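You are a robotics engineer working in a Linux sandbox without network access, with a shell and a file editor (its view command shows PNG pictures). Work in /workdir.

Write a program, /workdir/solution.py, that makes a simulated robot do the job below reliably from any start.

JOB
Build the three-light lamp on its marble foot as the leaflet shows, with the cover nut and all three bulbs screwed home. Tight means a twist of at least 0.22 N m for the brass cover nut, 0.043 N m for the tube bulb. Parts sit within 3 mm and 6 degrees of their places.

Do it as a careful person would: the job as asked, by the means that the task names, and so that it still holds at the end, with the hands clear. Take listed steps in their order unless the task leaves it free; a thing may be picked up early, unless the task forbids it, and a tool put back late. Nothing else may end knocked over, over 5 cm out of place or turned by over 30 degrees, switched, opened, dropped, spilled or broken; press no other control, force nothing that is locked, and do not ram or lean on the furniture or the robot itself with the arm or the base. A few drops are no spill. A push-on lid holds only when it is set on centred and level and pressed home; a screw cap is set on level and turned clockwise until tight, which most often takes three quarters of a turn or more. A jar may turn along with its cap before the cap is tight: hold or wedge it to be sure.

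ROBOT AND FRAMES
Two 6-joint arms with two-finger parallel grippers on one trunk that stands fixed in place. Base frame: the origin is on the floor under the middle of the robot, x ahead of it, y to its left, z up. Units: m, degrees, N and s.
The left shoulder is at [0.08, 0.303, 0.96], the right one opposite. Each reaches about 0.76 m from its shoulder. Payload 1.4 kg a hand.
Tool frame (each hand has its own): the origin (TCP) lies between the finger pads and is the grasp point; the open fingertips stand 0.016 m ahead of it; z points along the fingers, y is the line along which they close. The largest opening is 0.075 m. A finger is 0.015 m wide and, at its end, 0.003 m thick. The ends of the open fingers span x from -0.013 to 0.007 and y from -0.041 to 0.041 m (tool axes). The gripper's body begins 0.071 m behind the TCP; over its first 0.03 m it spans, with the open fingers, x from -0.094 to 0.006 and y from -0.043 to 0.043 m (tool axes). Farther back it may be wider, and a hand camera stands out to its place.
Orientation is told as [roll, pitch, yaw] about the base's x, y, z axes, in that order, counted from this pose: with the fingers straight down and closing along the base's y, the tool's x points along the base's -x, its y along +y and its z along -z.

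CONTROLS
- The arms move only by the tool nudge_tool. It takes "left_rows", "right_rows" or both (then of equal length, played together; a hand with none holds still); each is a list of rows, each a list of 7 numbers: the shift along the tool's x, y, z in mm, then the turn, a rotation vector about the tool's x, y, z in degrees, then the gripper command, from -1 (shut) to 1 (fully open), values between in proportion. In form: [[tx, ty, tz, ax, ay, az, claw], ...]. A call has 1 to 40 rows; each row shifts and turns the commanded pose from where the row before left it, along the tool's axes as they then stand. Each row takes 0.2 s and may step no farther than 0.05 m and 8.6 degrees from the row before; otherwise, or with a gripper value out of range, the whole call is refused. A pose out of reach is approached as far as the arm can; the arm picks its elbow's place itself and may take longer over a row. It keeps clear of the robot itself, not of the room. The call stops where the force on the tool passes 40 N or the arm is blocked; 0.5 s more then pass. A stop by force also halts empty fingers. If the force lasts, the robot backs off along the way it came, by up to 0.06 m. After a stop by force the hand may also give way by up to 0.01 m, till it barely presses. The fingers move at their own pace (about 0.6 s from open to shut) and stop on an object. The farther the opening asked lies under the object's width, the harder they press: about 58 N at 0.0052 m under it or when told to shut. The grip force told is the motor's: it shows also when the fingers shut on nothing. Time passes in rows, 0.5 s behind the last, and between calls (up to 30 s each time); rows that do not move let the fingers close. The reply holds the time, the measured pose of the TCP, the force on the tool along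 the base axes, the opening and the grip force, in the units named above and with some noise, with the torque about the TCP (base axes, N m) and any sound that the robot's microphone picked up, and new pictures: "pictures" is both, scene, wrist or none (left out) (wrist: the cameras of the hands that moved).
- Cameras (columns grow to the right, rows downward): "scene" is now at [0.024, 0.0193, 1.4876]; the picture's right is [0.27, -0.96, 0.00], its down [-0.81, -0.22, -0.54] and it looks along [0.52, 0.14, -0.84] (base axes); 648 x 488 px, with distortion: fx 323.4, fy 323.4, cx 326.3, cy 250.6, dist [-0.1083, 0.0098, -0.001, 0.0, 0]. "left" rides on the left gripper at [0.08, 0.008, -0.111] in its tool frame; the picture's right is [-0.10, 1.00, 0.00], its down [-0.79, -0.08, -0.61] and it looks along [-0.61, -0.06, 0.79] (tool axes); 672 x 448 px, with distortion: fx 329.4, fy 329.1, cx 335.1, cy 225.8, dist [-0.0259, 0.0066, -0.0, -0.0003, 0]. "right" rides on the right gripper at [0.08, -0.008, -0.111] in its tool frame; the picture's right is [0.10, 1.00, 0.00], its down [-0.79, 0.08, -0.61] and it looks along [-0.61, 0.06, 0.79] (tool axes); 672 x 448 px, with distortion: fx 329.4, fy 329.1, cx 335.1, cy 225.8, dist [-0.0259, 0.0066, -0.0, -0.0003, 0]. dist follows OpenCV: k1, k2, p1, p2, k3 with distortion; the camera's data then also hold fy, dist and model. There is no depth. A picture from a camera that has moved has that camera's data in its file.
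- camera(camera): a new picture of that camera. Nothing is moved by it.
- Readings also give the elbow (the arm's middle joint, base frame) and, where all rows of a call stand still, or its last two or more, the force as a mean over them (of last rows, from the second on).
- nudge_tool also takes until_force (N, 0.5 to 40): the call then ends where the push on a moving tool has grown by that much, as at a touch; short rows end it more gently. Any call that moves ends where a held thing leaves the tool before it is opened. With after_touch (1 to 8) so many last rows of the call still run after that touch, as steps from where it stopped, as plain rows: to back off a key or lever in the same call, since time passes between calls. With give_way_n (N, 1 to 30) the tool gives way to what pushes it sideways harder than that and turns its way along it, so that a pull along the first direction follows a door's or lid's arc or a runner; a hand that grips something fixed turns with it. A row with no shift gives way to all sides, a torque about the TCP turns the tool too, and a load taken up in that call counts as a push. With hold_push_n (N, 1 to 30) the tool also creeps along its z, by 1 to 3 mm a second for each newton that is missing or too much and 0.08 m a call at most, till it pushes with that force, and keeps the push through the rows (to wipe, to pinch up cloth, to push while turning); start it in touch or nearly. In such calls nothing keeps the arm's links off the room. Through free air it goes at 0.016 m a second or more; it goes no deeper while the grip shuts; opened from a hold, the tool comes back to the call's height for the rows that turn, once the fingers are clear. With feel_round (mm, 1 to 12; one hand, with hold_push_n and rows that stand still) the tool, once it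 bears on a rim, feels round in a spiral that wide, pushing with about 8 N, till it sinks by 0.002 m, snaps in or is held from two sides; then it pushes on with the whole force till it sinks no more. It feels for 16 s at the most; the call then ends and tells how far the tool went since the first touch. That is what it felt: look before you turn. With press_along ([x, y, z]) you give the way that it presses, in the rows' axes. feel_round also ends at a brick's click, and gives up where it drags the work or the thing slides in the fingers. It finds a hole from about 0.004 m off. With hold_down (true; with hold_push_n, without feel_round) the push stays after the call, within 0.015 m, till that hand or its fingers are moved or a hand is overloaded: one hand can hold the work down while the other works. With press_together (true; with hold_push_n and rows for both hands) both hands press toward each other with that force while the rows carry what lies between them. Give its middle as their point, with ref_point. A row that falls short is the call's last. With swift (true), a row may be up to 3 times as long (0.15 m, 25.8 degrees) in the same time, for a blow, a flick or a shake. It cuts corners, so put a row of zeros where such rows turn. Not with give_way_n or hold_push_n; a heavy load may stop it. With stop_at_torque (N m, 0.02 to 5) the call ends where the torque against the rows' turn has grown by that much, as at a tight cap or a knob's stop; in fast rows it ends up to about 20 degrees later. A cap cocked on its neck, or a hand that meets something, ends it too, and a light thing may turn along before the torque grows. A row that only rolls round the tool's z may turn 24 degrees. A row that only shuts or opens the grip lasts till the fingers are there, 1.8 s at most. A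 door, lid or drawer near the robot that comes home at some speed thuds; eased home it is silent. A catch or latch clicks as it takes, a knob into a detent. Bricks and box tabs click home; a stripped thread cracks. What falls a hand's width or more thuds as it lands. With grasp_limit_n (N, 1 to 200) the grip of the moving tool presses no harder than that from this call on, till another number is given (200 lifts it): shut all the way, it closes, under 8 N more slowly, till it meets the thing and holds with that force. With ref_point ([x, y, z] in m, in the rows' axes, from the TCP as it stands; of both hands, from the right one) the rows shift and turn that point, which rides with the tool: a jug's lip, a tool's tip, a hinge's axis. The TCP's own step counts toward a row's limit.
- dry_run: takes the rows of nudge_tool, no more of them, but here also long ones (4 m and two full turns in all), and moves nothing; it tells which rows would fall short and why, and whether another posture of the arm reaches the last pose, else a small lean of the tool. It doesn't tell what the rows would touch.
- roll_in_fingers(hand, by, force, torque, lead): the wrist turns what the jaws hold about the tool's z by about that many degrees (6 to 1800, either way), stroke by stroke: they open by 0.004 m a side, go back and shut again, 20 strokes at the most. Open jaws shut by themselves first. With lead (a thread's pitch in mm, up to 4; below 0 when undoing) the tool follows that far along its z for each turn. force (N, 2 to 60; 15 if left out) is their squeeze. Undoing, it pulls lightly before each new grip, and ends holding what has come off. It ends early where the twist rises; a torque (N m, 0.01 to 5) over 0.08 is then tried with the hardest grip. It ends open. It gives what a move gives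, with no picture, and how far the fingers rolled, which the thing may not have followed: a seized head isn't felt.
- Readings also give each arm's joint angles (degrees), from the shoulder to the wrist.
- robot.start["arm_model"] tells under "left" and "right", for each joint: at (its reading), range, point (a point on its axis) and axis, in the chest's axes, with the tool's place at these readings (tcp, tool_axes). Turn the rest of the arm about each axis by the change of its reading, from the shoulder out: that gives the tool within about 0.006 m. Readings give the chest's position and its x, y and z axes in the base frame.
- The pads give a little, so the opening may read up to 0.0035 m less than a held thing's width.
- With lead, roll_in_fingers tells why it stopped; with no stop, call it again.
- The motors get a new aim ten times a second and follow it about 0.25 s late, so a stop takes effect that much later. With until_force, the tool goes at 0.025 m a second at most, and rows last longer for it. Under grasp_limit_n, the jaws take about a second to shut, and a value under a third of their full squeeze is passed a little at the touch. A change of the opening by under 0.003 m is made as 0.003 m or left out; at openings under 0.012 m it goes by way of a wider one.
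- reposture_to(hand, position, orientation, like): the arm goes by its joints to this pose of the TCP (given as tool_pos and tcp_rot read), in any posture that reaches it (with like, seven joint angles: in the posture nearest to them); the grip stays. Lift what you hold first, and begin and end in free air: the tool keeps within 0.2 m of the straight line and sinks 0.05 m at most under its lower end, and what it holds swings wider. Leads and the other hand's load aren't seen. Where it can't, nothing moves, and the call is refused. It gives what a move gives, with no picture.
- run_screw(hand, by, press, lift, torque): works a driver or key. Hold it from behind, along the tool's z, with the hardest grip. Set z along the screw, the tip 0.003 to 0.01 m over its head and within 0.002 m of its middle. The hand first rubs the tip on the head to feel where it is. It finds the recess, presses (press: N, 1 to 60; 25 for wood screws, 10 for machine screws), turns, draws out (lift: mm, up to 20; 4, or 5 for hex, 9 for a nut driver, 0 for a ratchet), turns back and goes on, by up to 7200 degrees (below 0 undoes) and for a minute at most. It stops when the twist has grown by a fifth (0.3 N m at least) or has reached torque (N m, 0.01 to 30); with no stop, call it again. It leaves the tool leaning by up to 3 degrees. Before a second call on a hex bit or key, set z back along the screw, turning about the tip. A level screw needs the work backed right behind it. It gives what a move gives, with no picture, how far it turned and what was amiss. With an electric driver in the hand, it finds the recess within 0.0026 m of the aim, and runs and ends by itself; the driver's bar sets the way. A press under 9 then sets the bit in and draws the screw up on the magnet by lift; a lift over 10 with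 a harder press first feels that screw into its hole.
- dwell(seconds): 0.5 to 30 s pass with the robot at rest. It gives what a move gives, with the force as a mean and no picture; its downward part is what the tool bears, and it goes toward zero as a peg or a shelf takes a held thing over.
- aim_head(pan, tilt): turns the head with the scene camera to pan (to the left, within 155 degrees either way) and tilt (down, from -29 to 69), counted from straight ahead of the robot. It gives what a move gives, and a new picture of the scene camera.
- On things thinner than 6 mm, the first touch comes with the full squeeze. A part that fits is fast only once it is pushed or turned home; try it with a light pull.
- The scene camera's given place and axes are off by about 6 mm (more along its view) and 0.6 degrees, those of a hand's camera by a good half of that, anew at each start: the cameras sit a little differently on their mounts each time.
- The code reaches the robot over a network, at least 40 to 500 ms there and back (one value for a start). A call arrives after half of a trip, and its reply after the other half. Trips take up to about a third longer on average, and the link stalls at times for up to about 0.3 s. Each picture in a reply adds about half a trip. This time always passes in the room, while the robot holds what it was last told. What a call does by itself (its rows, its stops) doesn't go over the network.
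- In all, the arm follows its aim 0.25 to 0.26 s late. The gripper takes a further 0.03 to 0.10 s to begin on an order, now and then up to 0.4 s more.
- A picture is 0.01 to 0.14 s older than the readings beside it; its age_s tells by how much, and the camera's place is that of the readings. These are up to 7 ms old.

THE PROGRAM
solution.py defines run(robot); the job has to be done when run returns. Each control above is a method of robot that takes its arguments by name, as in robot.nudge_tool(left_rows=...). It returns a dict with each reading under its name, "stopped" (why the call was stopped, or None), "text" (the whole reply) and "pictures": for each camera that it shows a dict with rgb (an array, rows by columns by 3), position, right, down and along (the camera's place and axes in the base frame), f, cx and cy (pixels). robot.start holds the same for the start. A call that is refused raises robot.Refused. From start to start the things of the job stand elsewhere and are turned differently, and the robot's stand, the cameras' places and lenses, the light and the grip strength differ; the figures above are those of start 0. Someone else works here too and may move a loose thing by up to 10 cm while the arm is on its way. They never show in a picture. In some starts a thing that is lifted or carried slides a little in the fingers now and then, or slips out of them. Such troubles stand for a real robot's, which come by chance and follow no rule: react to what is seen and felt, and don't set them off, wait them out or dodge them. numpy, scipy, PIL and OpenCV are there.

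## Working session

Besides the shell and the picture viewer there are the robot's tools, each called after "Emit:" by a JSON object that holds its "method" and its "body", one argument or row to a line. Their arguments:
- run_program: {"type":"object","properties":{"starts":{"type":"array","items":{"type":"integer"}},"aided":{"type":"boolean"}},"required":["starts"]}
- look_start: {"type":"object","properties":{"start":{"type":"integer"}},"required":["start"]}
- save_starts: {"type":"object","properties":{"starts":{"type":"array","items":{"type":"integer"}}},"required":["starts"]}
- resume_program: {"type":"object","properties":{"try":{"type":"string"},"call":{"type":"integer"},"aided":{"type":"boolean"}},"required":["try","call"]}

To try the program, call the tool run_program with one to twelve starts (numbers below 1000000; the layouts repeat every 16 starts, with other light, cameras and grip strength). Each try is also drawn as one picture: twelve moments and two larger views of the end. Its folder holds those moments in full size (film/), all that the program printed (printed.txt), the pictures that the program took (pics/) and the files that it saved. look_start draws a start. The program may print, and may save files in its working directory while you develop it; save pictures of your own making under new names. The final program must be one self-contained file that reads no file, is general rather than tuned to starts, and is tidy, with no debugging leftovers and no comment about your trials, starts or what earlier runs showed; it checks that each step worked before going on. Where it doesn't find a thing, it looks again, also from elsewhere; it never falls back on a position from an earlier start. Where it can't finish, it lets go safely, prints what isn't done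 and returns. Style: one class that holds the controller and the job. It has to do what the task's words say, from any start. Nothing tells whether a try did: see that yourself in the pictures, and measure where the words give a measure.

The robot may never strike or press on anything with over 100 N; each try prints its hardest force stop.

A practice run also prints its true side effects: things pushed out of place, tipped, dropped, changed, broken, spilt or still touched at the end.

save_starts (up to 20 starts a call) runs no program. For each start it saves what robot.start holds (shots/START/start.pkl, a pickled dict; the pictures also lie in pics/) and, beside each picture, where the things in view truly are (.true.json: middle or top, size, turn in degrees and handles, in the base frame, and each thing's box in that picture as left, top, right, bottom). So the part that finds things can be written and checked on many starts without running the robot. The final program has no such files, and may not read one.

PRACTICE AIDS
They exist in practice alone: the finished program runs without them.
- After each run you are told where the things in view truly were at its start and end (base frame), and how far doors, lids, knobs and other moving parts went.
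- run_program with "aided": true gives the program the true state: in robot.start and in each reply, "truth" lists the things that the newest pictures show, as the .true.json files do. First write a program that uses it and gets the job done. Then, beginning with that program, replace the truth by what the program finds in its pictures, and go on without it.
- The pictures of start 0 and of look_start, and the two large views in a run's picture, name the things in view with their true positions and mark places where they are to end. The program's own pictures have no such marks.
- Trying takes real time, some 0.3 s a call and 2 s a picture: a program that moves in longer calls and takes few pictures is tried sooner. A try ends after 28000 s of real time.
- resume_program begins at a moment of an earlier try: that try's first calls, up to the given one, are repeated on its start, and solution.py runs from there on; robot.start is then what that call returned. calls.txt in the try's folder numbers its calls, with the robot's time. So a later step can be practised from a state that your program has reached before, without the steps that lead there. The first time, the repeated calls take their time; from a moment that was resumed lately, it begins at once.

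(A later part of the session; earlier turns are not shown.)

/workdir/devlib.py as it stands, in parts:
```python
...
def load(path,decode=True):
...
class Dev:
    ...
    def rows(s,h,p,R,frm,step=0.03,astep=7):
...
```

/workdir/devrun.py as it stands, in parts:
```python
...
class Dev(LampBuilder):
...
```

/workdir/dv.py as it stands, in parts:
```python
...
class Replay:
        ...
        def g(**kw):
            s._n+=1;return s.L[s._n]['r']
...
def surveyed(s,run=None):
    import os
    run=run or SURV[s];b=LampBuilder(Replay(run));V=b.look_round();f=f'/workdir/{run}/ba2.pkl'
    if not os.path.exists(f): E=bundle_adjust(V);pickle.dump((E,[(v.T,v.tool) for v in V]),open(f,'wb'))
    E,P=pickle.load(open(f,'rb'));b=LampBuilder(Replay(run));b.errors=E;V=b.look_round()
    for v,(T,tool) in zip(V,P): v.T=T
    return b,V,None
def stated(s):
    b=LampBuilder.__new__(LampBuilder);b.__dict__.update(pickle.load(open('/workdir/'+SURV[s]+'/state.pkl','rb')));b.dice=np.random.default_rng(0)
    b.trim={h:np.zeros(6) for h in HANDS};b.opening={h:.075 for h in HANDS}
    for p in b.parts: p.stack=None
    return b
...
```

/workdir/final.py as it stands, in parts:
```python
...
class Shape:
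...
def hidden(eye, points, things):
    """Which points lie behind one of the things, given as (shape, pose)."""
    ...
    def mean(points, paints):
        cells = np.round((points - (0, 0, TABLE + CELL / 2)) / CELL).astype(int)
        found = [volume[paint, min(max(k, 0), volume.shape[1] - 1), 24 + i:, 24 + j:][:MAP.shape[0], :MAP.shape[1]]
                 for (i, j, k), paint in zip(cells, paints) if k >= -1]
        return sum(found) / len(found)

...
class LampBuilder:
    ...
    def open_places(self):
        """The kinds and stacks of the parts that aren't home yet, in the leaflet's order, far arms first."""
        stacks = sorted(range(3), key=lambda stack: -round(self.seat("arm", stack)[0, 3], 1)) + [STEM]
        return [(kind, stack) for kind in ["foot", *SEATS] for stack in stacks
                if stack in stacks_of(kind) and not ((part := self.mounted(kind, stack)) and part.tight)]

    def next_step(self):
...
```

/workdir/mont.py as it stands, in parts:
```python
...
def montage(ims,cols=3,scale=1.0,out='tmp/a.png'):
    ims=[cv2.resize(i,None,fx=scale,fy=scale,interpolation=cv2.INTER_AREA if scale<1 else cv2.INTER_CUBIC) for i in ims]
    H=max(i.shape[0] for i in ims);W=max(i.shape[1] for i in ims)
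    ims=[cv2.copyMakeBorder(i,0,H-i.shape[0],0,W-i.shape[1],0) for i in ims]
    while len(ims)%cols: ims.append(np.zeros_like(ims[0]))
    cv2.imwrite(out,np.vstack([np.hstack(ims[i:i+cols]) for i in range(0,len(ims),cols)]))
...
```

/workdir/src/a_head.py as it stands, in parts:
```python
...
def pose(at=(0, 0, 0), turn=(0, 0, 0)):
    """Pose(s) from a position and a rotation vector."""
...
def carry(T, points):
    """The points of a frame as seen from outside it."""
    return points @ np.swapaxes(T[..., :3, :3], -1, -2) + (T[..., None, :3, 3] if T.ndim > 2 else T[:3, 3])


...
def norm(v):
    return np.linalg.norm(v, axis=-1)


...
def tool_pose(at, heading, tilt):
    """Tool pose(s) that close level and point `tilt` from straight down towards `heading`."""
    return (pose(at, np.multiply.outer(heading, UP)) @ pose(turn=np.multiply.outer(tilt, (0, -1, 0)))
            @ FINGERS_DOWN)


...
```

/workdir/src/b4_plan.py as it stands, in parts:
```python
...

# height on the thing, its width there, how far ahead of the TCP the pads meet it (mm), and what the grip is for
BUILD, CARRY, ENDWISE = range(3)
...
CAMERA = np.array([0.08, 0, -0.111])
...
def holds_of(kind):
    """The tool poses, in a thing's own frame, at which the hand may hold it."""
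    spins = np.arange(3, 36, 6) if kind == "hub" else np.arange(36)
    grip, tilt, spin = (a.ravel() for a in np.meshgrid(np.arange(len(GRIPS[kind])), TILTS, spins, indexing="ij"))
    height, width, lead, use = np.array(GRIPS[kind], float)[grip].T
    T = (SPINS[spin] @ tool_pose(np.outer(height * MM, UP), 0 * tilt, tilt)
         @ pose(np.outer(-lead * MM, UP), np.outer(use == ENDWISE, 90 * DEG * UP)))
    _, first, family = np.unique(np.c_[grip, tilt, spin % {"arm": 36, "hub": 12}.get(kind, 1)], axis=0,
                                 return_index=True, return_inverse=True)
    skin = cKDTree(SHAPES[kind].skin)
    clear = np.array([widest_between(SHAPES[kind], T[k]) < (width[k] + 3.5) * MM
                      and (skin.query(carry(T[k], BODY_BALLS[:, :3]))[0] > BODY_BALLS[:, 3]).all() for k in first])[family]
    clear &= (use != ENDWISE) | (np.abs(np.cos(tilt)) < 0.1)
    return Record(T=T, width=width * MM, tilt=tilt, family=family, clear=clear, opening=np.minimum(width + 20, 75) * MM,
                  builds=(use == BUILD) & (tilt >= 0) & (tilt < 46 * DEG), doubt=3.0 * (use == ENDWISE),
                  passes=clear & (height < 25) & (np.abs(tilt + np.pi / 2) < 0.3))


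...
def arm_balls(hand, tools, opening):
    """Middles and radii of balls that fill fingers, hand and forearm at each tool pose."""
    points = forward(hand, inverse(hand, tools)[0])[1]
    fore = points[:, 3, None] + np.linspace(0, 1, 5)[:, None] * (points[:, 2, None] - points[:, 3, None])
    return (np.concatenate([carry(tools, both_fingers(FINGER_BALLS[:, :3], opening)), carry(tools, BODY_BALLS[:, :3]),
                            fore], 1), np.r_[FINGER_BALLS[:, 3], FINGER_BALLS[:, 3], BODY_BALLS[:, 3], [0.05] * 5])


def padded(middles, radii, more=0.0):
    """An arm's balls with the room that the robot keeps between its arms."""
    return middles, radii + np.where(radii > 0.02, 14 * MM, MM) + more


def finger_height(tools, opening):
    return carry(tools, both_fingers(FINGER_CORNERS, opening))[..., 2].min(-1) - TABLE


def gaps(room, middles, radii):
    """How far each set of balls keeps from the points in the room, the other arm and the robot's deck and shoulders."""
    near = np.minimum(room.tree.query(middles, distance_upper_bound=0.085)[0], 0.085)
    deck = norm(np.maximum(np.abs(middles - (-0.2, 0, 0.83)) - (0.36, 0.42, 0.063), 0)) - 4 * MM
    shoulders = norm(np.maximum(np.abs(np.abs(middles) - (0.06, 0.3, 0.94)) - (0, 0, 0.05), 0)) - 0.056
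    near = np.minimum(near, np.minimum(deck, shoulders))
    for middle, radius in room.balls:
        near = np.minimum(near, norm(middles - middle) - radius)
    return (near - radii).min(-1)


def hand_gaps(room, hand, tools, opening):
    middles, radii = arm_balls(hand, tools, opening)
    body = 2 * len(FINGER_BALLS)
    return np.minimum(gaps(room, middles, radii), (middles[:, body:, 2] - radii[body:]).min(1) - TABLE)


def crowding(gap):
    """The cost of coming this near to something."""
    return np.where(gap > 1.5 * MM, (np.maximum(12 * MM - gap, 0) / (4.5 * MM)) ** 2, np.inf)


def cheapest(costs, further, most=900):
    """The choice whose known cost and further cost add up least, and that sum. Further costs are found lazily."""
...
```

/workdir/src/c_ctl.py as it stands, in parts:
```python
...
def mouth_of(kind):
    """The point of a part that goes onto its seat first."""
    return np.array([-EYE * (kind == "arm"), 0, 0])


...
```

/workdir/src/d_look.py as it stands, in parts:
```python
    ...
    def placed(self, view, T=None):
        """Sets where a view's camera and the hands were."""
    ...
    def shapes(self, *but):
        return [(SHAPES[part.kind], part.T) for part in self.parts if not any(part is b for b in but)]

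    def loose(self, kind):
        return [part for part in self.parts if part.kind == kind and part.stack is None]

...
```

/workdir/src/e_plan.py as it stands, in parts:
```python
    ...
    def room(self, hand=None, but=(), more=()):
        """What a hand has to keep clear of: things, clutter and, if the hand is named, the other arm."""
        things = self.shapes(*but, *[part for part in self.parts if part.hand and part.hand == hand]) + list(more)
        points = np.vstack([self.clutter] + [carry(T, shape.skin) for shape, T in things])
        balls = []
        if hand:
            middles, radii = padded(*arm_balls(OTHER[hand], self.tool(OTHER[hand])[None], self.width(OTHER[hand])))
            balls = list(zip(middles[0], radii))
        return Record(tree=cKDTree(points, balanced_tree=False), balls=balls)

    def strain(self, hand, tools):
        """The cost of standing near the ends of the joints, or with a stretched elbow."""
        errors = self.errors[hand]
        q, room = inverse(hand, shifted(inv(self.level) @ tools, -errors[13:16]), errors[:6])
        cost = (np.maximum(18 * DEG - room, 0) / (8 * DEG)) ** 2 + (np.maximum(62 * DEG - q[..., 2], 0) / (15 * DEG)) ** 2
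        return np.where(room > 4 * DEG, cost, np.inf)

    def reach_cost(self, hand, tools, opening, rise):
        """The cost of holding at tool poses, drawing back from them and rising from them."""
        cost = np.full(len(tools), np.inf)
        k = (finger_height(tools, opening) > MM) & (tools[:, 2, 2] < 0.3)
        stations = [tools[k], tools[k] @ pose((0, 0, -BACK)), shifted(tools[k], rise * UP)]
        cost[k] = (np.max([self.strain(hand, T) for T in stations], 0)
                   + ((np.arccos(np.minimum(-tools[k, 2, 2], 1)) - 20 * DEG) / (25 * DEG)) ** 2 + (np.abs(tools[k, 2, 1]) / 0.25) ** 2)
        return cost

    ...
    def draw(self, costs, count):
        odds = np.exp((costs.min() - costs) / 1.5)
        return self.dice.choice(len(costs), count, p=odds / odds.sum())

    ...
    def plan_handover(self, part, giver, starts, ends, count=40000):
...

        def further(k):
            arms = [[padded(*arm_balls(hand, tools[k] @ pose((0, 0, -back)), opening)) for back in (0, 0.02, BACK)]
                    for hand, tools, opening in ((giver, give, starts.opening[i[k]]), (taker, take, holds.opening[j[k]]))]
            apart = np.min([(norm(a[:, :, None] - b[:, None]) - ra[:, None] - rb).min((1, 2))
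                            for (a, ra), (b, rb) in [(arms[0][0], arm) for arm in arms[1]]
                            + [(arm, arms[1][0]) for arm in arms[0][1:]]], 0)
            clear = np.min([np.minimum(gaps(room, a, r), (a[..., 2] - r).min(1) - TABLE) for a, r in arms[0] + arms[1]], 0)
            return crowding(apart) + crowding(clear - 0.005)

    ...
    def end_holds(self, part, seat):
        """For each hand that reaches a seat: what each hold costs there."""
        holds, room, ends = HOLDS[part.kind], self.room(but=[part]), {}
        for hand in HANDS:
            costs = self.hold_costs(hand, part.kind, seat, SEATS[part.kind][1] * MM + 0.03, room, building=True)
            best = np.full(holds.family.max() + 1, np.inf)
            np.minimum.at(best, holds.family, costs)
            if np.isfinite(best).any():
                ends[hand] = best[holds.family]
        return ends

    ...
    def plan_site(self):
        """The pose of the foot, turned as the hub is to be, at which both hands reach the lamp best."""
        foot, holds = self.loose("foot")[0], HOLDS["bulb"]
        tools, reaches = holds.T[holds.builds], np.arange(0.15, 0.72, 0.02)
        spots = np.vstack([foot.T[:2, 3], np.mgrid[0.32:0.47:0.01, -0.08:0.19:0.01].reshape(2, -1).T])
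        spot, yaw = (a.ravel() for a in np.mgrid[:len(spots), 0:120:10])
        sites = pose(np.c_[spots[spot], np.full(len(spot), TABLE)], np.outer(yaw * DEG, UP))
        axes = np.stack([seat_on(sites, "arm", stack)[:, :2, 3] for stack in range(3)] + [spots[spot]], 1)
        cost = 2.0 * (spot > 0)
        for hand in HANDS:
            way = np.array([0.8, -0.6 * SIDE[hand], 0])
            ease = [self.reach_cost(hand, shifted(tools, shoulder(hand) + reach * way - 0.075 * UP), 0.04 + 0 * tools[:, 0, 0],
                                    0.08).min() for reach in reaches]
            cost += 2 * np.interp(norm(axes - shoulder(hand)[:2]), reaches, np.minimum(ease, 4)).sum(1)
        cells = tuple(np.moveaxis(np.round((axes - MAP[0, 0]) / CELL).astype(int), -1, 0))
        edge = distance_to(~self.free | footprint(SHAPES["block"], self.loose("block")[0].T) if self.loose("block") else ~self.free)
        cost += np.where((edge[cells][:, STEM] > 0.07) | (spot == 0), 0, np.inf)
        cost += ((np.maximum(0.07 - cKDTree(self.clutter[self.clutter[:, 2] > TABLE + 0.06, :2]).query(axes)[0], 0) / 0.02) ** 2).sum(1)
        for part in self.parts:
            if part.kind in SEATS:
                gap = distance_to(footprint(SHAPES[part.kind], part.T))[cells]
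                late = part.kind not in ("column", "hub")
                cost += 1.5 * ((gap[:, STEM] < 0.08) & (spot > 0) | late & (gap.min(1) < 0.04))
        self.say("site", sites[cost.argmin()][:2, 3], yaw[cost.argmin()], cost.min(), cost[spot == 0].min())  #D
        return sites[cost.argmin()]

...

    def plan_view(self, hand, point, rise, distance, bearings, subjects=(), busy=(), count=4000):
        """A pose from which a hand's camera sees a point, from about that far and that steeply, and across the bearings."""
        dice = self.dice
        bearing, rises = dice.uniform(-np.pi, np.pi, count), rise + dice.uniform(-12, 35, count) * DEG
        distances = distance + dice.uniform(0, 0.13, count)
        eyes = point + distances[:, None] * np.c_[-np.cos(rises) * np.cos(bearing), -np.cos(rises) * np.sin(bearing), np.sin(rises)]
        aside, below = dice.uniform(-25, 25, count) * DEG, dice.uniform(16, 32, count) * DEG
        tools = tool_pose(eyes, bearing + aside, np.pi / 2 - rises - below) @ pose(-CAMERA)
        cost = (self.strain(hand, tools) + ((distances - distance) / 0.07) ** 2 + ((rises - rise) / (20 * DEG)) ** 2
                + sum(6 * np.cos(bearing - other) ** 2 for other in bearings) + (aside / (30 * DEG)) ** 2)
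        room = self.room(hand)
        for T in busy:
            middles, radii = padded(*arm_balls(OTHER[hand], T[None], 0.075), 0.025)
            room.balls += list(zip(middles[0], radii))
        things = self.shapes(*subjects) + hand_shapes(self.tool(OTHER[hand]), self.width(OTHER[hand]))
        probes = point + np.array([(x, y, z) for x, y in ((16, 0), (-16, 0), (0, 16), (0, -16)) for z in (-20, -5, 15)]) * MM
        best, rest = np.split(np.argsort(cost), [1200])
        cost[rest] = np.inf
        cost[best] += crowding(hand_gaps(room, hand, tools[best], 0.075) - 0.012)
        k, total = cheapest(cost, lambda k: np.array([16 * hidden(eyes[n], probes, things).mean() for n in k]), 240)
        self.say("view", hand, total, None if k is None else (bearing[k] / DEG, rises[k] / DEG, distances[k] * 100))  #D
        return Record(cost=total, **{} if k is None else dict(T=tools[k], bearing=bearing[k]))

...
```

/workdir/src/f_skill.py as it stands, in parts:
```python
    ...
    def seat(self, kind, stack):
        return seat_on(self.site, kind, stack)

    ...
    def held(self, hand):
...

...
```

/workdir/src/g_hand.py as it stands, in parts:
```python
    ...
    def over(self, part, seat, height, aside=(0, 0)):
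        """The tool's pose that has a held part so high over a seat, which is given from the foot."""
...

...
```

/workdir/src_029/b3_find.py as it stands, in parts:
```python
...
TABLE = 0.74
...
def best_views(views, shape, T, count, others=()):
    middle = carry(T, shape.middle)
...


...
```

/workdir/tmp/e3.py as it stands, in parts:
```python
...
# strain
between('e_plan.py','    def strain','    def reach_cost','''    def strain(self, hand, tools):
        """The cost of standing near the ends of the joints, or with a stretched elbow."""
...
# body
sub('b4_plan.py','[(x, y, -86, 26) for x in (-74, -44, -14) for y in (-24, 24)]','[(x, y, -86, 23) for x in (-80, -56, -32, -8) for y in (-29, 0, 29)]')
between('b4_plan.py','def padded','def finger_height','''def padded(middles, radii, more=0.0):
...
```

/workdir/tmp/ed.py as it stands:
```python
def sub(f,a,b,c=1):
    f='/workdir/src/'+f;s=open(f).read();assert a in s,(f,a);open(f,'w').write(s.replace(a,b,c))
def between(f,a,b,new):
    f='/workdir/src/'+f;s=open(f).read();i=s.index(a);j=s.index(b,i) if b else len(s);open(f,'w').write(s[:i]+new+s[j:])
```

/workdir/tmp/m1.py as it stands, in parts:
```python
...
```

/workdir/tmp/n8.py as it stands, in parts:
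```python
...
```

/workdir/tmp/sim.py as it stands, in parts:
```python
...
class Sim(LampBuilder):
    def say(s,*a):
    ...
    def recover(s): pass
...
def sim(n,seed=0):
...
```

```bash
cd /workdir; cat > tmp/n9.py <<'E'
import sys;sys.path.insert(0,'/workdir/tmp')
from m1 import *
H=HOLDS['bulb'];np.set_printoptions(precision=2);ims=[]
for s,x,y in ((0,537,-257),(1,177,-254),(2,563,-259),(3,571,12),(6,569,46),(11,532,-336)):
    b=stated(s);p=min(b.loose('bulb'),key=lambda p:norm(p.T[:2,3]*1000-(x,y)));rows=[]
    trees={'clutter':cKDTree(b.clutter),**{q.kind+str(i):cKDTree(carry(q.T,SHAPES[q.kind].skin)) for i,q in enumerate(b.parts) if q is not p and q.kind in('block','bulb','shade')}}
    none=Record(tree=cKDTree(np.array([[9,9,9.]])),balls=[])
    for h in HANDS:
        tools=p.T@H.T;r=b.reach_cost(h,tools,H.opening,BACK)
        for k in np.flatnonzero(np.isfinite(r)&H.clear):
            m,ra=arm_balls(h,tools[k][None],H.opening[k]);g={n:t.query(m[0])[0]-ra for n,t in trees.items()};g['table']=np.r_[[1]*36,m[0,36:,2]-ra[36:]-TABLE];g['deck']=np.array([gaps(none,m[0,j][None],ra[j]) for j in range(len(ra))])
            n=min(g,key=lambda n:g[n].min());rows.append((g[n].min()*1000,h,n,g[n].argmin(),r[k],k//(36*len(TILTS)),tools[k][:3,2]))
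    print(s)
    for r in sorted(rows,key=lambda r:-r[0])[:4]: print('   gap %.1f %s %s ball %d cost %.1f grip %d'%r[:6],r[6])
    bb,V,_=surveyed(s)
    for v in V: bb.level=b.level;bb.placed(v,b.level@v.T)
    v=best_views(V,SHAPES['bulb'],p.T,1,b.shapes(p))[0]
    ims.append(draw(v,[(SHAPES['bulb'],p.T)],400,str(s),b.shapes(p),pad=5))
montage(ims,3)
E
python tmp/n9.py; grep -n "def clutter" -A32 src/b3_find.py; grep -n "def montage" -A6 mont.py
```

```text
0
   gap -1.9 right block3 ball 23 cost 0.8 grip 4 [ 0.08 -0.15 -0.98]
   gap -2.5 right block3 ball 20 cost 2.2 grip 4 [-0. -0. -1.]
   gap -2.6 right clutter ball 17 cost 0.6 grip 4 [ 0.  0. -1.]
   gap -3.5 right clutter ball 16 cost 0.2 grip 4 [ 0.08 -0.15 -0.98]
1
   gap 6.7 right deck ball 4 cost 0.6 grip 4 [-0.52 -0.38 -0.77]
   gap -2.4 right deck ball 50 cost 0.2 grip 1 [-0.29  0.41 -0.87]
   gap -7.6 right deck ball 50 cost 0.2 grip 4 [-0.41 -0.29 -0.87]
   gap -7.9 right bulb10 ball 36 cost 0.5 grip 2 [-0.36  0.5  -0.79]
2
   gap 0.4 right block11 ball 24 cost 2.0 grip 4 [ 0.1  -0.14 -0.98]
   gap 0.0 right block11 ball 24 cost 1.1 grip 4 [ 0.19 -0.28 -0.94]
   gap -1.7 right clutter ball 2 cost 1.4 grip 4 [ 0.  0. -1.]
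   gap -2.3 right clutter ball 5 cost 0.2 grip 4 [ 0.1  -0.14 -0.98]
3
   gap -72.7 left table ball 50 cost 4.8 grip 1 [ 0.9   0.35 -0.26]
   gap -72.7 left table ball 50 cost 4.8 grip 2 [ 0.9   0.35 -0.26]
   gap -72.7 right table ball 50 cost 5.1 grip 1 [ 0.9   0.35 -0.26]
   gap -72.7 right table ball 50 cost 4.9 grip 2 [ 0.9   0.35 -0.26]
6
   gap -32.0 left table ball 50 cost 2.6 grip 4 [ 0.85 -0.17 -0.5 ]
   gap -32.0 right table ball 50 cost 2.6 grip 4 [ 0.85 -0.17 -0.5 ]
   gap -32.0 right table ball 50 cost 2.6 grip 1 [ 0.17  0.85 -0.5 ]
   gap -32.0 right table ball 50 cost 2.6 grip 2 [ 0.17  0.85 -0.5 ]
11
   gap 6.5 right block10 ball 20 cost 0.6 grip 4 [ 0.64  0.07 -0.77]
   gap 4.4 right block10 ball 20 cost 0.2 grip 4 [ 0.5   0.06 -0.87]
   gap 2.6 right block10 ball 20 cost 0.0 grip 4 [ 0.34  0.04 -0.94]
   gap 1.1 right block10 ball 20 cost 0.2 grip 4 [ 0.17  0.02 -0.98]
215:def clutter(free, top):
216-    """Points on all that may stand where the table's top doesn't show: the farther in, the higher it may be."""
217-    cells = np.argwhere(top)
218-    depth = np.minimum(distance_to(free), distance_to(~hull_of(np.vstack([cells, cells + (80, 12)]))) - 2 * CELL)
219-    height = np.clip(3 * depth + 40 * depth ** 2, 0, 0.3) * (depth > 0)
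220-    levels = np.arange(CELL, 0.3, CELL)
221-    solid = height[..., None] >= levels
222-    i, j, k = np.nonzero(solid & ~ndimage.binary_erosion(np.pad(solid, ((0, 0), (0, 0), (0, 1))), border_value=1)[..., :-1])
223-    return thinned(np.c_[MAP[i, j], TABLE + levels[k]], 8 * MM)
3:def montage(ims,cols=3,scale=1.0,out='tmp/a.png'):
4-    ims=[cv2.resize(i,None,fx=scale,fy=scale,interpolation=cv2.INTER_AREA if scale<1 else cv2.INTER_CUBIC) for i in ims]
5-    H=max(i.shape[0] for i in ims);W=max(i.shape[1] for i in ims)
6-    ims=[cv2.copyMakeBorder(i,0,H-i.shape[0],0,W-i.shape[1],0) for i in ims]
7-    while len(ims)%cols: ims.append(np.zeros_like(ims[0]))
8-    cv2.imwrite(out,np.vstack([np.hstack(ims[i:i+cols]) for i in range(0,len(ims),cols)]))
9-def tag(im,t):
```

View /workdir/tmp/a.png

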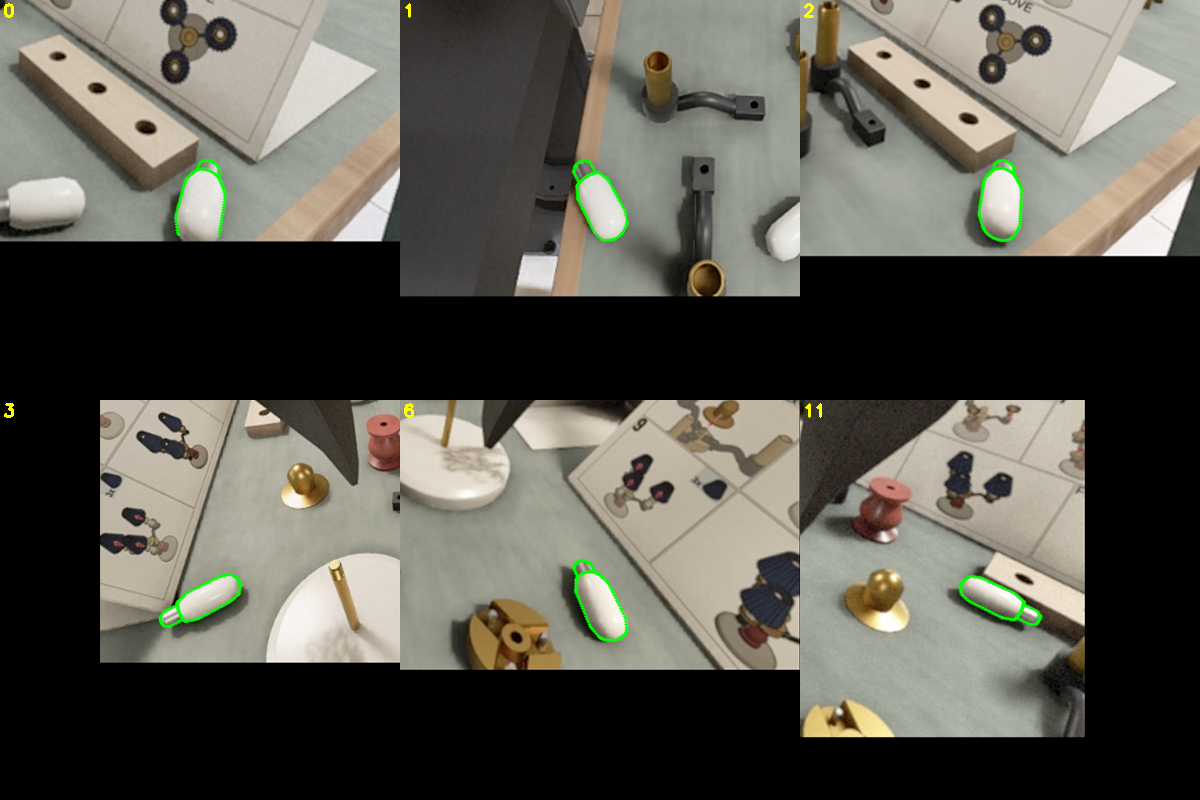

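```bash
cd /workdir; cat > tmp/e4.py <<'E'
import sys;sys.path.insert(0,'/workdir/tmp')
from ed import *
between('b4_plan.py','# height on the thing','SQUEEZE','''# height on the thing, its width there, how far ahead of the TCP the pads meet it, how much wider they open (mm); its use
BUILD, CARRY, PINCH, ENDWISE = range(4)
GRIPS = {"foot": [(62, 7.2, 0, 20, BUILD)], "column": [(55.5, 41.2, 2, 20, BUILD), (25, 45.6, 3, 20, CARRY)],
         "hub": [(12.5, 58, 7, 17, BUILD)], "arm": [(62, 19.3, 0, 20, BUILD), (13, 28.8, 6, 20, CARRY)],
         "nut": [(26, 27.9, 3, 20, BUILD)], "cup": [(10.6, 51, 9, 20, BUILD)],
         "sleeve": [(38.5, 37.9, 3, 20, BUILD), (14, 26.9, 5, 20, CARRY)], "shade": [(62, 63.5, 9, 11.5, BUILD)],
         "bulb": [(42, 24, 3, 20, BUILD), (34, 24, 7, 20, CARRY), (23, 24, 7, 20, CARRY), (4.5, 13, 7, 20, CARRY),
                  (42, 24, 10, 10, PINCH), (28, 24, 10, 10, PINCH), (28.85, 57.7, 10, 12, ENDWISE)]}
''')
sub('b4_plan.py','height, width, lead, use =','height, width, lead, spare, use =')
sub('b4_plan.py','opening=np.minimum(width + 20, 75) * MM','opening=(width + spare) * MM')
sub('b4_plan.py','doubt=3.0 * (use == ENDWISE)','doubt=np.array([0, 0, 2, 3])[use.astype(int)]')
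sub('b4_plan.py','passes=clear & (height < 25)','passes=clear & (use == CARRY) & (height < 25)')
sub('e_plan.py','finger_height(tools, opening) > MM)','finger_height(tools, opening) > 0.5 * MM)')
E
python tmp/e4.py; python tmp/n8.py; cat > tmp/n10.py <<'E'
import sys;sys.path.insert(0,'/workdir/tmp')
from sim import *
class Stop(Exception): pass
ow=Sim.watch
def watch(s,p,stack,seat,across):
    was=s.at[OTHER[p.hand]];ow(s,p,stack,seat,across)
    if was is s.at[OTHER[p.hand]] and p.kind=='arm':
        s.robot=None;pickle.dump((s.__dict__,seat,across),open(f'/workdir/tmp/st{N}.pkl','wb'))
        print(N,p.hand,'site',s.site[:2,3],'arm',p.T[:3,3],'tool z',s.at[p.hand][:3,2],'cam',carry(s.at[p.hand],CAMERA));raise Stop
Sim.watch=watch
for N in (1,7,8,10,13):
    try: sim(N)
    except Stop: pass
E
python tmp/n10.py | cut -c1-200
```

```text
[(42, 828), (34, 828), (23, 828), (4, 108), (42, 828), (28, 828), (29, 72)]
1 [ 177. -254.  752.] [ 0.58 -0.81  0.  ] l inf n0 reach 7 min 1.0 endw 3 r 3.4 n3 reach 69 min 0.0 endw 49 clutter 294 block 236
6 [569.  46. 751.] [-0.2  -0.98  0.  ] l 3.6 n6 reach 10 min 0.6 endw 10 r 4.8 n5 reach 28 min 1.5 endw 18 clutter 48 block 58
11 [ 532. -336.  752.] [-0.11  0.99  0.  ] l inf n0 reach 0 min 99.0 endw 0 r 3.9 n4 reach 82 min 0.0 endw 56 clutter 64 block 8Traceback (most recent call last):
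  File "cls", line 1075, in work
  File "cls", line 1047, in next_step
  File "cls", line 1031, in bring
  File "/workdir/tmp/sim.py", line 32, in mount
    s.watch(p,STEM if kind=='arm' else stack,seat,carry(p.T,mouth_of(kind))-carry(s.at[h],CAMERA))
    ~~~~~~~^^^^^^^^^^^^^^^^^^^^^^^^^^^^^^^^^^^^^^^^^^^^^^^^^^^^^^^^^^^^^^^^^^^^^^^^^^^^^^^^^^^^^^^
  File "/workdir/tmp/n10.py", line 9, in watch
    print(N,p.hand,'site',s.site[:2,3],'arm',p.T[:3,3],'tool z',s.at[p.hand][:3,2],'cam',carry(s.at[p.hand],CAMERA));raise Stop
                                                                                                                     ^^^^^^^^^^
Stop

During handling of the above exception, another exception occurred:

Traceback (most recent call last):
  File "/workdir/tmp/n10.py", line 12, in <module>
    try: sim(N)
         ~~~^^^
  File "/workdir/tmp/sim.py", line 45, in sim
    with contextlib.redirect_stdout(io.StringIO()): b.work();b.leave()
                                                    ~~~~~~^^
  File "cls", line 1076, in work
AttributeError: 'NoneType' object has no attribute 'Refused'
```

```bash
cd /workdir; cat > tmp/n10.py <<'E'
import sys;sys.path.insert(0,'/workdir/tmp')
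from sim import *
class Stop(Exception): pass
ow=Sim.watch
def watch(s,p,stack,seat,across):
    was=s.at[OTHER[p.hand]];ow(s,p,stack,seat,across)
    if was is s.at[OTHER[p.hand]] and p.kind=='arm':
        pickle.dump(({**s.__dict__,'robot':None},seat,across),open(f'/workdir/tmp/st{N}.pkl','wb'))
        print(N,p.hand,'site',s.site[:2,3],'arm',p.T[:3,3],'tool z',s.at[p.hand][:3,2],'cam',carry(s.at[p.hand],CAMERA),file=sys.stderr);raise Stop
Sim.watch=watch
for N in (1,7,8,10,13):
    try: sim(N)
    except Stop: pass
E
python tmp/n10.py 2>&1 | cut -c1-200;  cat > tmp/n11.py <<'E'
import sys;sys.path.insert(0,'/workdir/tmp')
from sim import *
import os
for N in (1,7,8,10,13):
    if not os.path.exists(f'tmp/st{N}.pkl'): continue
    s=Sim.__new__(Sim);d,seat,across=pickle.load(open(f'tmp/st{N}.pkl','rb'));s.__dict__.update(d);p=s.held('right') or s.held('left');hand=OTHER[p.hand];dice=s.dice;count=30000
    point=carry(s.site@seat,mouth_of('arm')+.0145*UP);rise=22*DEG;distance=.19
    bearing, rises = dice.uniform(-np.pi, np.pi, count), rise + dice.uniform(-12, 45, count) * DEG
    distances = distance + dice.uniform(0, 0.25, count)
    eyes = point + distances[:, None] * np.c_[-np.cos(rises) * np.cos(bearing), -np.cos(rises) * np.sin(bearing), np.sin(rises)]
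    aside, below = dice.uniform(-35, 35, count) * DEG, dice.uniform(10, 50, count) * DEG
    tools = tool_pose(eyes, bearing + aside, np.pi / 2 - rises - below) @ pose(-CAMERA)
    st=s.strain(hand,tools);k=np.flatnonzero(st<4)
    out=[]
    for more in (0,.012,.025):
        room=s.room(hand)
        for T in [s.over(p, seat, height) @ pose((0, 0, -back)) for height, back in ((.0145, 0), (0, 0), (0, BACK))]:
            m,r=padded(*arm_balls(p.hand,T[None],.075),more);room.balls+=list(zip(m[0],r))
        g=hand_gaps(room,hand,tools[k],.075)-.012;j=k[g>.0015]
        print(N,more,len(k),len(j),'min dist by bearing',[(b,int(100*distances[j][abs(bearing[j]/DEG-b)<15].min(initial=.99))) for b in range(-135,46,30)])
E
python tmp/n11.py
```

```text
1 right site [0.38 0.04] arm [0.33 0.12 0.85] tool z [ 0.47  0.25 -0.85] cam [0.22 0.05 0.97]
7 right site [0.32 0.02] arm [0.3  0.11 0.85] tool z [ 0.27  0.23 -0.93] cam [0.22 0.04 0.99]
8 right site [0.41 0.04] arm [0.35 0.11 0.85] tool z [ 0.17  0.31 -0.94] cam [0.29 0.01 0.99]
10 right site [0.32 0.06] arm [0.27 0.14 0.85] tool z [ 0.18  0.32 -0.93] cam [0.21 0.04 0.99]
13 right site [0.36 0.04] arm [0.33 0.13 0.85] tool z [ 0.47  0.18 -0.86] cam [0.21 0.09 0.97]
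1 0 10075 661 min dist by bearing [(-135, 99), (-105, 22), (-75, 24), (-45, 33), (-15, 34), (15, 40), (45, 99)]
1 0.012 10075 495 min dist by bearing [(-135, 99), (-105, 28), (-75, 28), (-45, 34), (-15, 37), (15, 41), (45, 99)]
1 0.025 10075 325 min dist by bearing [(-135, 99), (-105, 29), (-75, 34), (-45, 36), (-15, 41), (15, 43), (45, 99)]
7 0 10280 636 min dist by bearing [(-135, 28), (-105, 30), (-75, 30), (-45, 35), (-15, 31), (15, 34), (45, 99)]
7 0.012 10280 472 min dist by bearing [(-135, 99), (-105, 33), (-75, 32), (-45, 38), (-15, 33), (15, 35), (45, 99)]
7 0.025 10280 318 min dist by bearing [(-135, 99), (-105, 34), (-75, 35), (-45, 38), (-15, 36), (15, 41), (45, 99)]
8 0 9182 858 min dist by bearing [(-135, 23), (-105, 20), (-75, 30), (-45, 30), (-15, 30), (15, 34), (45, 99)]
8 0.012 9182 659 min dist by bearing [(-135, 99), (-105, 27), (-75, 30), (-45, 33), (-15, 33), (15, 37), (45, 99)]
8 0.025 9182 475 min dist by bearing [(-135, 99), (-105, 30), (-75, 32), (-45, 35), (-15, 34), (15, 38), (45, 99)]
10 0 10104 640 min dist by bearing [(-135, 23), (-105, 25), (-75, 31), (-45, 33), (-15, 30), (15, 34), (45, 99)]
10 0.012 10104 503 min dist by bearing [(-135, 24), (-105, 25), (-75, 33), (-45, 39), (-15, 32), (15, 36), (45, 99)]
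10 0.025 10104 365 min dist by bearing [(-135, 27), (-105, 31), (-75, 33), (-45, 40), (-15, 32), (15, 36), (45, 99)]
13 0 10433 604 min dist by bearing [(-135, 24), (-105, 23), (-75, 30), (-45, 32), (-15, 39), (15, 38), (45, 99)]
13 0.012 10433 443 min dist by bearing [(-135, 26), (-105, 26), (-75, 31), (-45, 34), (-15, 41), (15, 41), (45, 99)]
13 0.025 10433 327 min dist by bearing [(-135, 27), (-105, 27), (-75, 34), (-45, 37), (-15, 42), (15, 42), (45, 99)]
```

```bash
cd /workdir; cat > tmp/e5.py <<'E'
import sys;sys.path.insert(0,'/workdir/tmp')
from ed import *
sub('e_plan.py','balls=balls)','balls=balls, slack=min(self.setbacks, 4) * MM)')
sub('e_plan.py','''clutter and, if the hand is named, the other arm."""''','''clutter and, if the hand is named, the other arm.

        After setbacks, it may pass closer."""''')
sub('b4_plan.py','[0], 0.085)\n','[0], 0.085) + room.slack\n')
sub('e_plan.py','np.mgrid[0.32:0.47','np.mgrid[0.34:0.47')
sub('e_plan.py','''building=True)
            best = np.full''','''building=True)
            costs += 12 * max(SIDE[OTHER[hand]] * seat[1, 0] * (part.kind == "arm"), 0) ** 2     # it would block the other's view
            best = np.full''')
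sub('e_plan.py','distance + dice.uniform(0, 0.13, count)','distance + 0.24 * dice.random(count) ** 1.5')
sub('e_plan.py','busy=(), count=4000','busy=(), count=6000')
between('e_plan.py','        best, rest = np.split','        self.say("view"','''
        def further(k):
            cost = crowding(hand_gaps(room, hand, tools[k], 0.075) - 0.012)
            return [c + 16 * hidden(eyes[n], probes, things).mean() if c < 6 else np.inf for n, c in zip(k, cost)]

        k, total = cheapest(cost, further, 3000)
''')
E
python tmp/e5.py; sed -i 's/,balls=\[\])/,balls=[],slack=0)/' tmp/n*.py; export OMP_NUM_THREADS=1 OPENBLAS_NUM_THREADS=1; (python tmp/sim.py 0 1 2 3 4 5 6 7 > tmp/o1.txt 2>&1 &  python tmp/sim.py 8 9 10 11 12 13 14 15 > tmp/o2.txt 2>&1; wait); cat tmp/o1.txt tmp/o2.txt | sed -E 's/ [a-z]+:d[LR][01]//g'
```

```text
0 LEFT 0 40 site 0.34 -0.03 10 nut:tL5 foot:tL0 arm:dR3 [R16] bulb:aL7 [R10] bulb:tR11 bulb:aR6 [L14] bulb:tR12 bulb:aR7 [R15]
1 LEFT 0 32 site 0.38 0.04 0 arm:tL4 [L14] cup:dL3 sleeve:dL3 bulb:aR6 [L10] bulb:aR6 [L12] bulb:tR12 bulb:aR6 [R12]
2 LEFT 0 40 site 0.36 0.02 20 nut:tR5 column:tL5 hub:tL5 bulb:tL14 foot:tL0 arm:dR5 [L16] bulb:aR6 [L10] bulb:aL7 [L12] bulb:tR9 bulb:aR7 [R12]
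3 LEFT 0 42 site 0.34 -0.01 30 bulb:tR12 arm:tL5 foot:tL0 arm:dR3 [L16] cup:dR4 bulb:aR6 [L11] bulb:aR7 [L15] bulb:tR9 bulb:aR6 [R13]
4 LEFT 0 32 site 0.34 -0.02 90 arm:tL5 foot:tL0 [L16] (no view) sleeve:dR6 bulb:aR6 [R11] bulb:aR7 [L14] bulb:aR6 (no view) [R14] shade:dL2
5 LEFT 0 44 site 0.35 0.00 30 arm:tL5 arm:tR5 bulb:tL13 foot:tL0 arm:dR3 [L16] bulb:aL7 [L11] bulb:aR7 [R13] bulb:tL14 bulb:aL6 [L14]
6 LEFT 0 25 site 0.36 0.01 10 bulb:tL14 arm:tL4 foot:tL0 [L15] sleeve:dL2 [L11] bulb:aL6 [L12] bulb:aR7 [R12]
7 LEFT 0 33 site 0.34 0.03 110 column:tR5 arm:tR5 foot:tL0 arm:dL3 [L16] sleeve:dL3 bulb:aR6 [L11] bulb:aR10 [L13] bulb:tR13 bulb:aR6 [R14]
8 LEFT 0 29 site 0.41 0.04 10 nut:tL5 foot:tL0 arm:dR7 [L13] bulb:aR5 [L9] bulb:aR6 [R12] bulb:aR8 [L12] shade:dL2
9 LEFT 0 34 site 0.36 -0.04 10 nut:tL5 bulb:tR10 foot:tL0 arm:tR6 [R16] bulb:aR7 [R11] bulb:aR6 [R13] bulb:aR9 [R15] shade:dL2
10 LEFT 0 40 site 0.34 0.00 60 hub:tL5 foot:tL0 [R16] bulb:aR6 [L11] bulb:aR7 [R11] bulb:aR12 (no view) [R12]
11 LEFT 0 50 site 0.36 0.00 100 cup:tL5 sleeve:tR4 foot:tR0 arm:tL12 [R15] (no view) bulb:tR9 bulb:tR9 bulb:aR8 [R11] bulb:tR12 bulb:aR7 [L13] bulb:aR12 [R13] shade:dL2
12 LEFT 0 34 site 0.36 -0.01 0 cup:tR5 foot:tL0 arm:tR8 [R16] bulb:aR6 [R10] bulb:aR7 [L13] bulb:tR10 bulb:aR7 [R14]
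13 LEFT 0 36 site 0.36 0.04 110 foot:tL0 arm:dL3 [L16] bulb:aR7 [L11] bulb:tR10 bulb:aR6 [L12] bulb:aL12 [R12]
14 LEFT 0 29 site 0.34 0.02 30 arm:tL5 foot:tL0 arm:dR3 [L16] bulb:aR6 [L11] bulb:aR9 [L12] bulb:aR8 [R12]
15 LEFT 0 26 site 0.36 -0.01 0 cup:tR5 foot:tL0 [R16] bulb:aR5 [R11] bulb:aR6 [L14] bulb:aR6 [R14]
```

```bash
cd /workdir
cat > solution.py <<'E'
import sys
sys.path.insert(0,'/workdir')
from devrun import *
def run(robot):
    b=Dev(robot,('029_start7',105))
    try:
        while b.open_places()[0][0]=='arm' and b.setbacks<2:
            try: b.next_step()
            except Setback as e: b.say('SETBACK',e);b.setbacks+=1;b.recover()
    except Exception:
        b.say(traceback.format_exc());print('CRASH',traceback.format_exc()[-600:])
E
```

```text
(no output)
```

Emit:
{"method": "resume_program", "body": {
  "try": "029_start7",
  "call": 105
}}

```text
start 7: the program ran to its end; ended at 439 s after 60 calls; force stops 0; side effects: none; picture: runs/033_start7/film.png
truly, at the start (base frame, m): marble lamp foot middle [0.416, 0.023, 0.799], turned 4.0 degrees; turned red column middle [0.196, -0.156, 0.769], turned 97.0 degrees; brass arm hub middle [0.364, -0.155, 0.751], turned -97.0 degrees; black lamp arm middle [0.278, -0.267, 0.78], turned 16.0 degrees; brass drip cup middle [0.241, 0.283, 0.745], turned -87.0 degrees; cream candle sleeve middle [0.428, 0.158, 0.765], turned -87.0 degrees; indigo candle shade middle [0.246, 0.531, 0.775], turned 171.0 degrees; black lamp arm middle [0.264, 0.021, 0.78], turned 155.0 degrees; brass drip cup middle [0.354, 0.197, 0.745], turned -57.0 degrees; cream candle sleeve middle [0.248, 0.164, 0.765], turned 123.0 degrees; indigo candle shade middle [0.418, 0.55, 0.775], turned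 -133.0 degrees; black lamp arm middle [0.306, -0.372, 0.78], turned -178.0 degrees; brass drip cup middle [0.457, 0.249, 0.745], turned -75.0 degrees; cream candle sleeve middle [0.356, 0.274, 0.765], turned 30.0 degrees; indigo candle shade middle [0.388, 0.412, 0.775], turned -91.0 degrees; brass cover nut middle [0.273, -0.11, 0.761], turned 5.0 degrees
truly, at the end (base frame, m): marble lamp foot middle [0.392, 0.006, 0.799], turned 23.0 degrees; turned red column middle [0.392, 0.006, 0.793], turned -73.0 degrees; brass arm hub middle [0.392, 0.006, 0.833], turned -128.0 degrees; black lamp arm middle [0.448, 0.031, 0.868], turned 24.0 degrees; brass drip cup middle [0.241, 0.283, 0.745], turned -87.0 degrees; cream candle sleeve middle [0.428, 0.158, 0.765], turned -87.0 degrees; indigo candle shade middle [0.246, 0.531, 0.775], turned 171.0 degrees; black lamp arm middle [0.343, 0.045, 0.868], turned 141.0 degrees; brass drip cup middle [0.354, 0.197, 0.745], turned -57.0 degrees; cream candle sleeve middle [0.248, 0.164, 0.765], turned 123.0 degrees; indigo candle shade middle [0.418, 0.55, 0.775], turned -133.0 degrees; black lamp arm middle [0.384, -0.055, 0.868], turned -96.0 degrees; brass drip cup middle [0.457, 0.249, 0.745], turned -75.0 degrees; cream candle sleeve middle [0.356, 0.274, 0.765], turned 30.0 degrees; indigo candle shade middle [0.388, 0.412, 0.775], turned -91.0 degrees; brass cover nut middle [0.273, -0.11, 0.761], turned 5.0 degrees
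```

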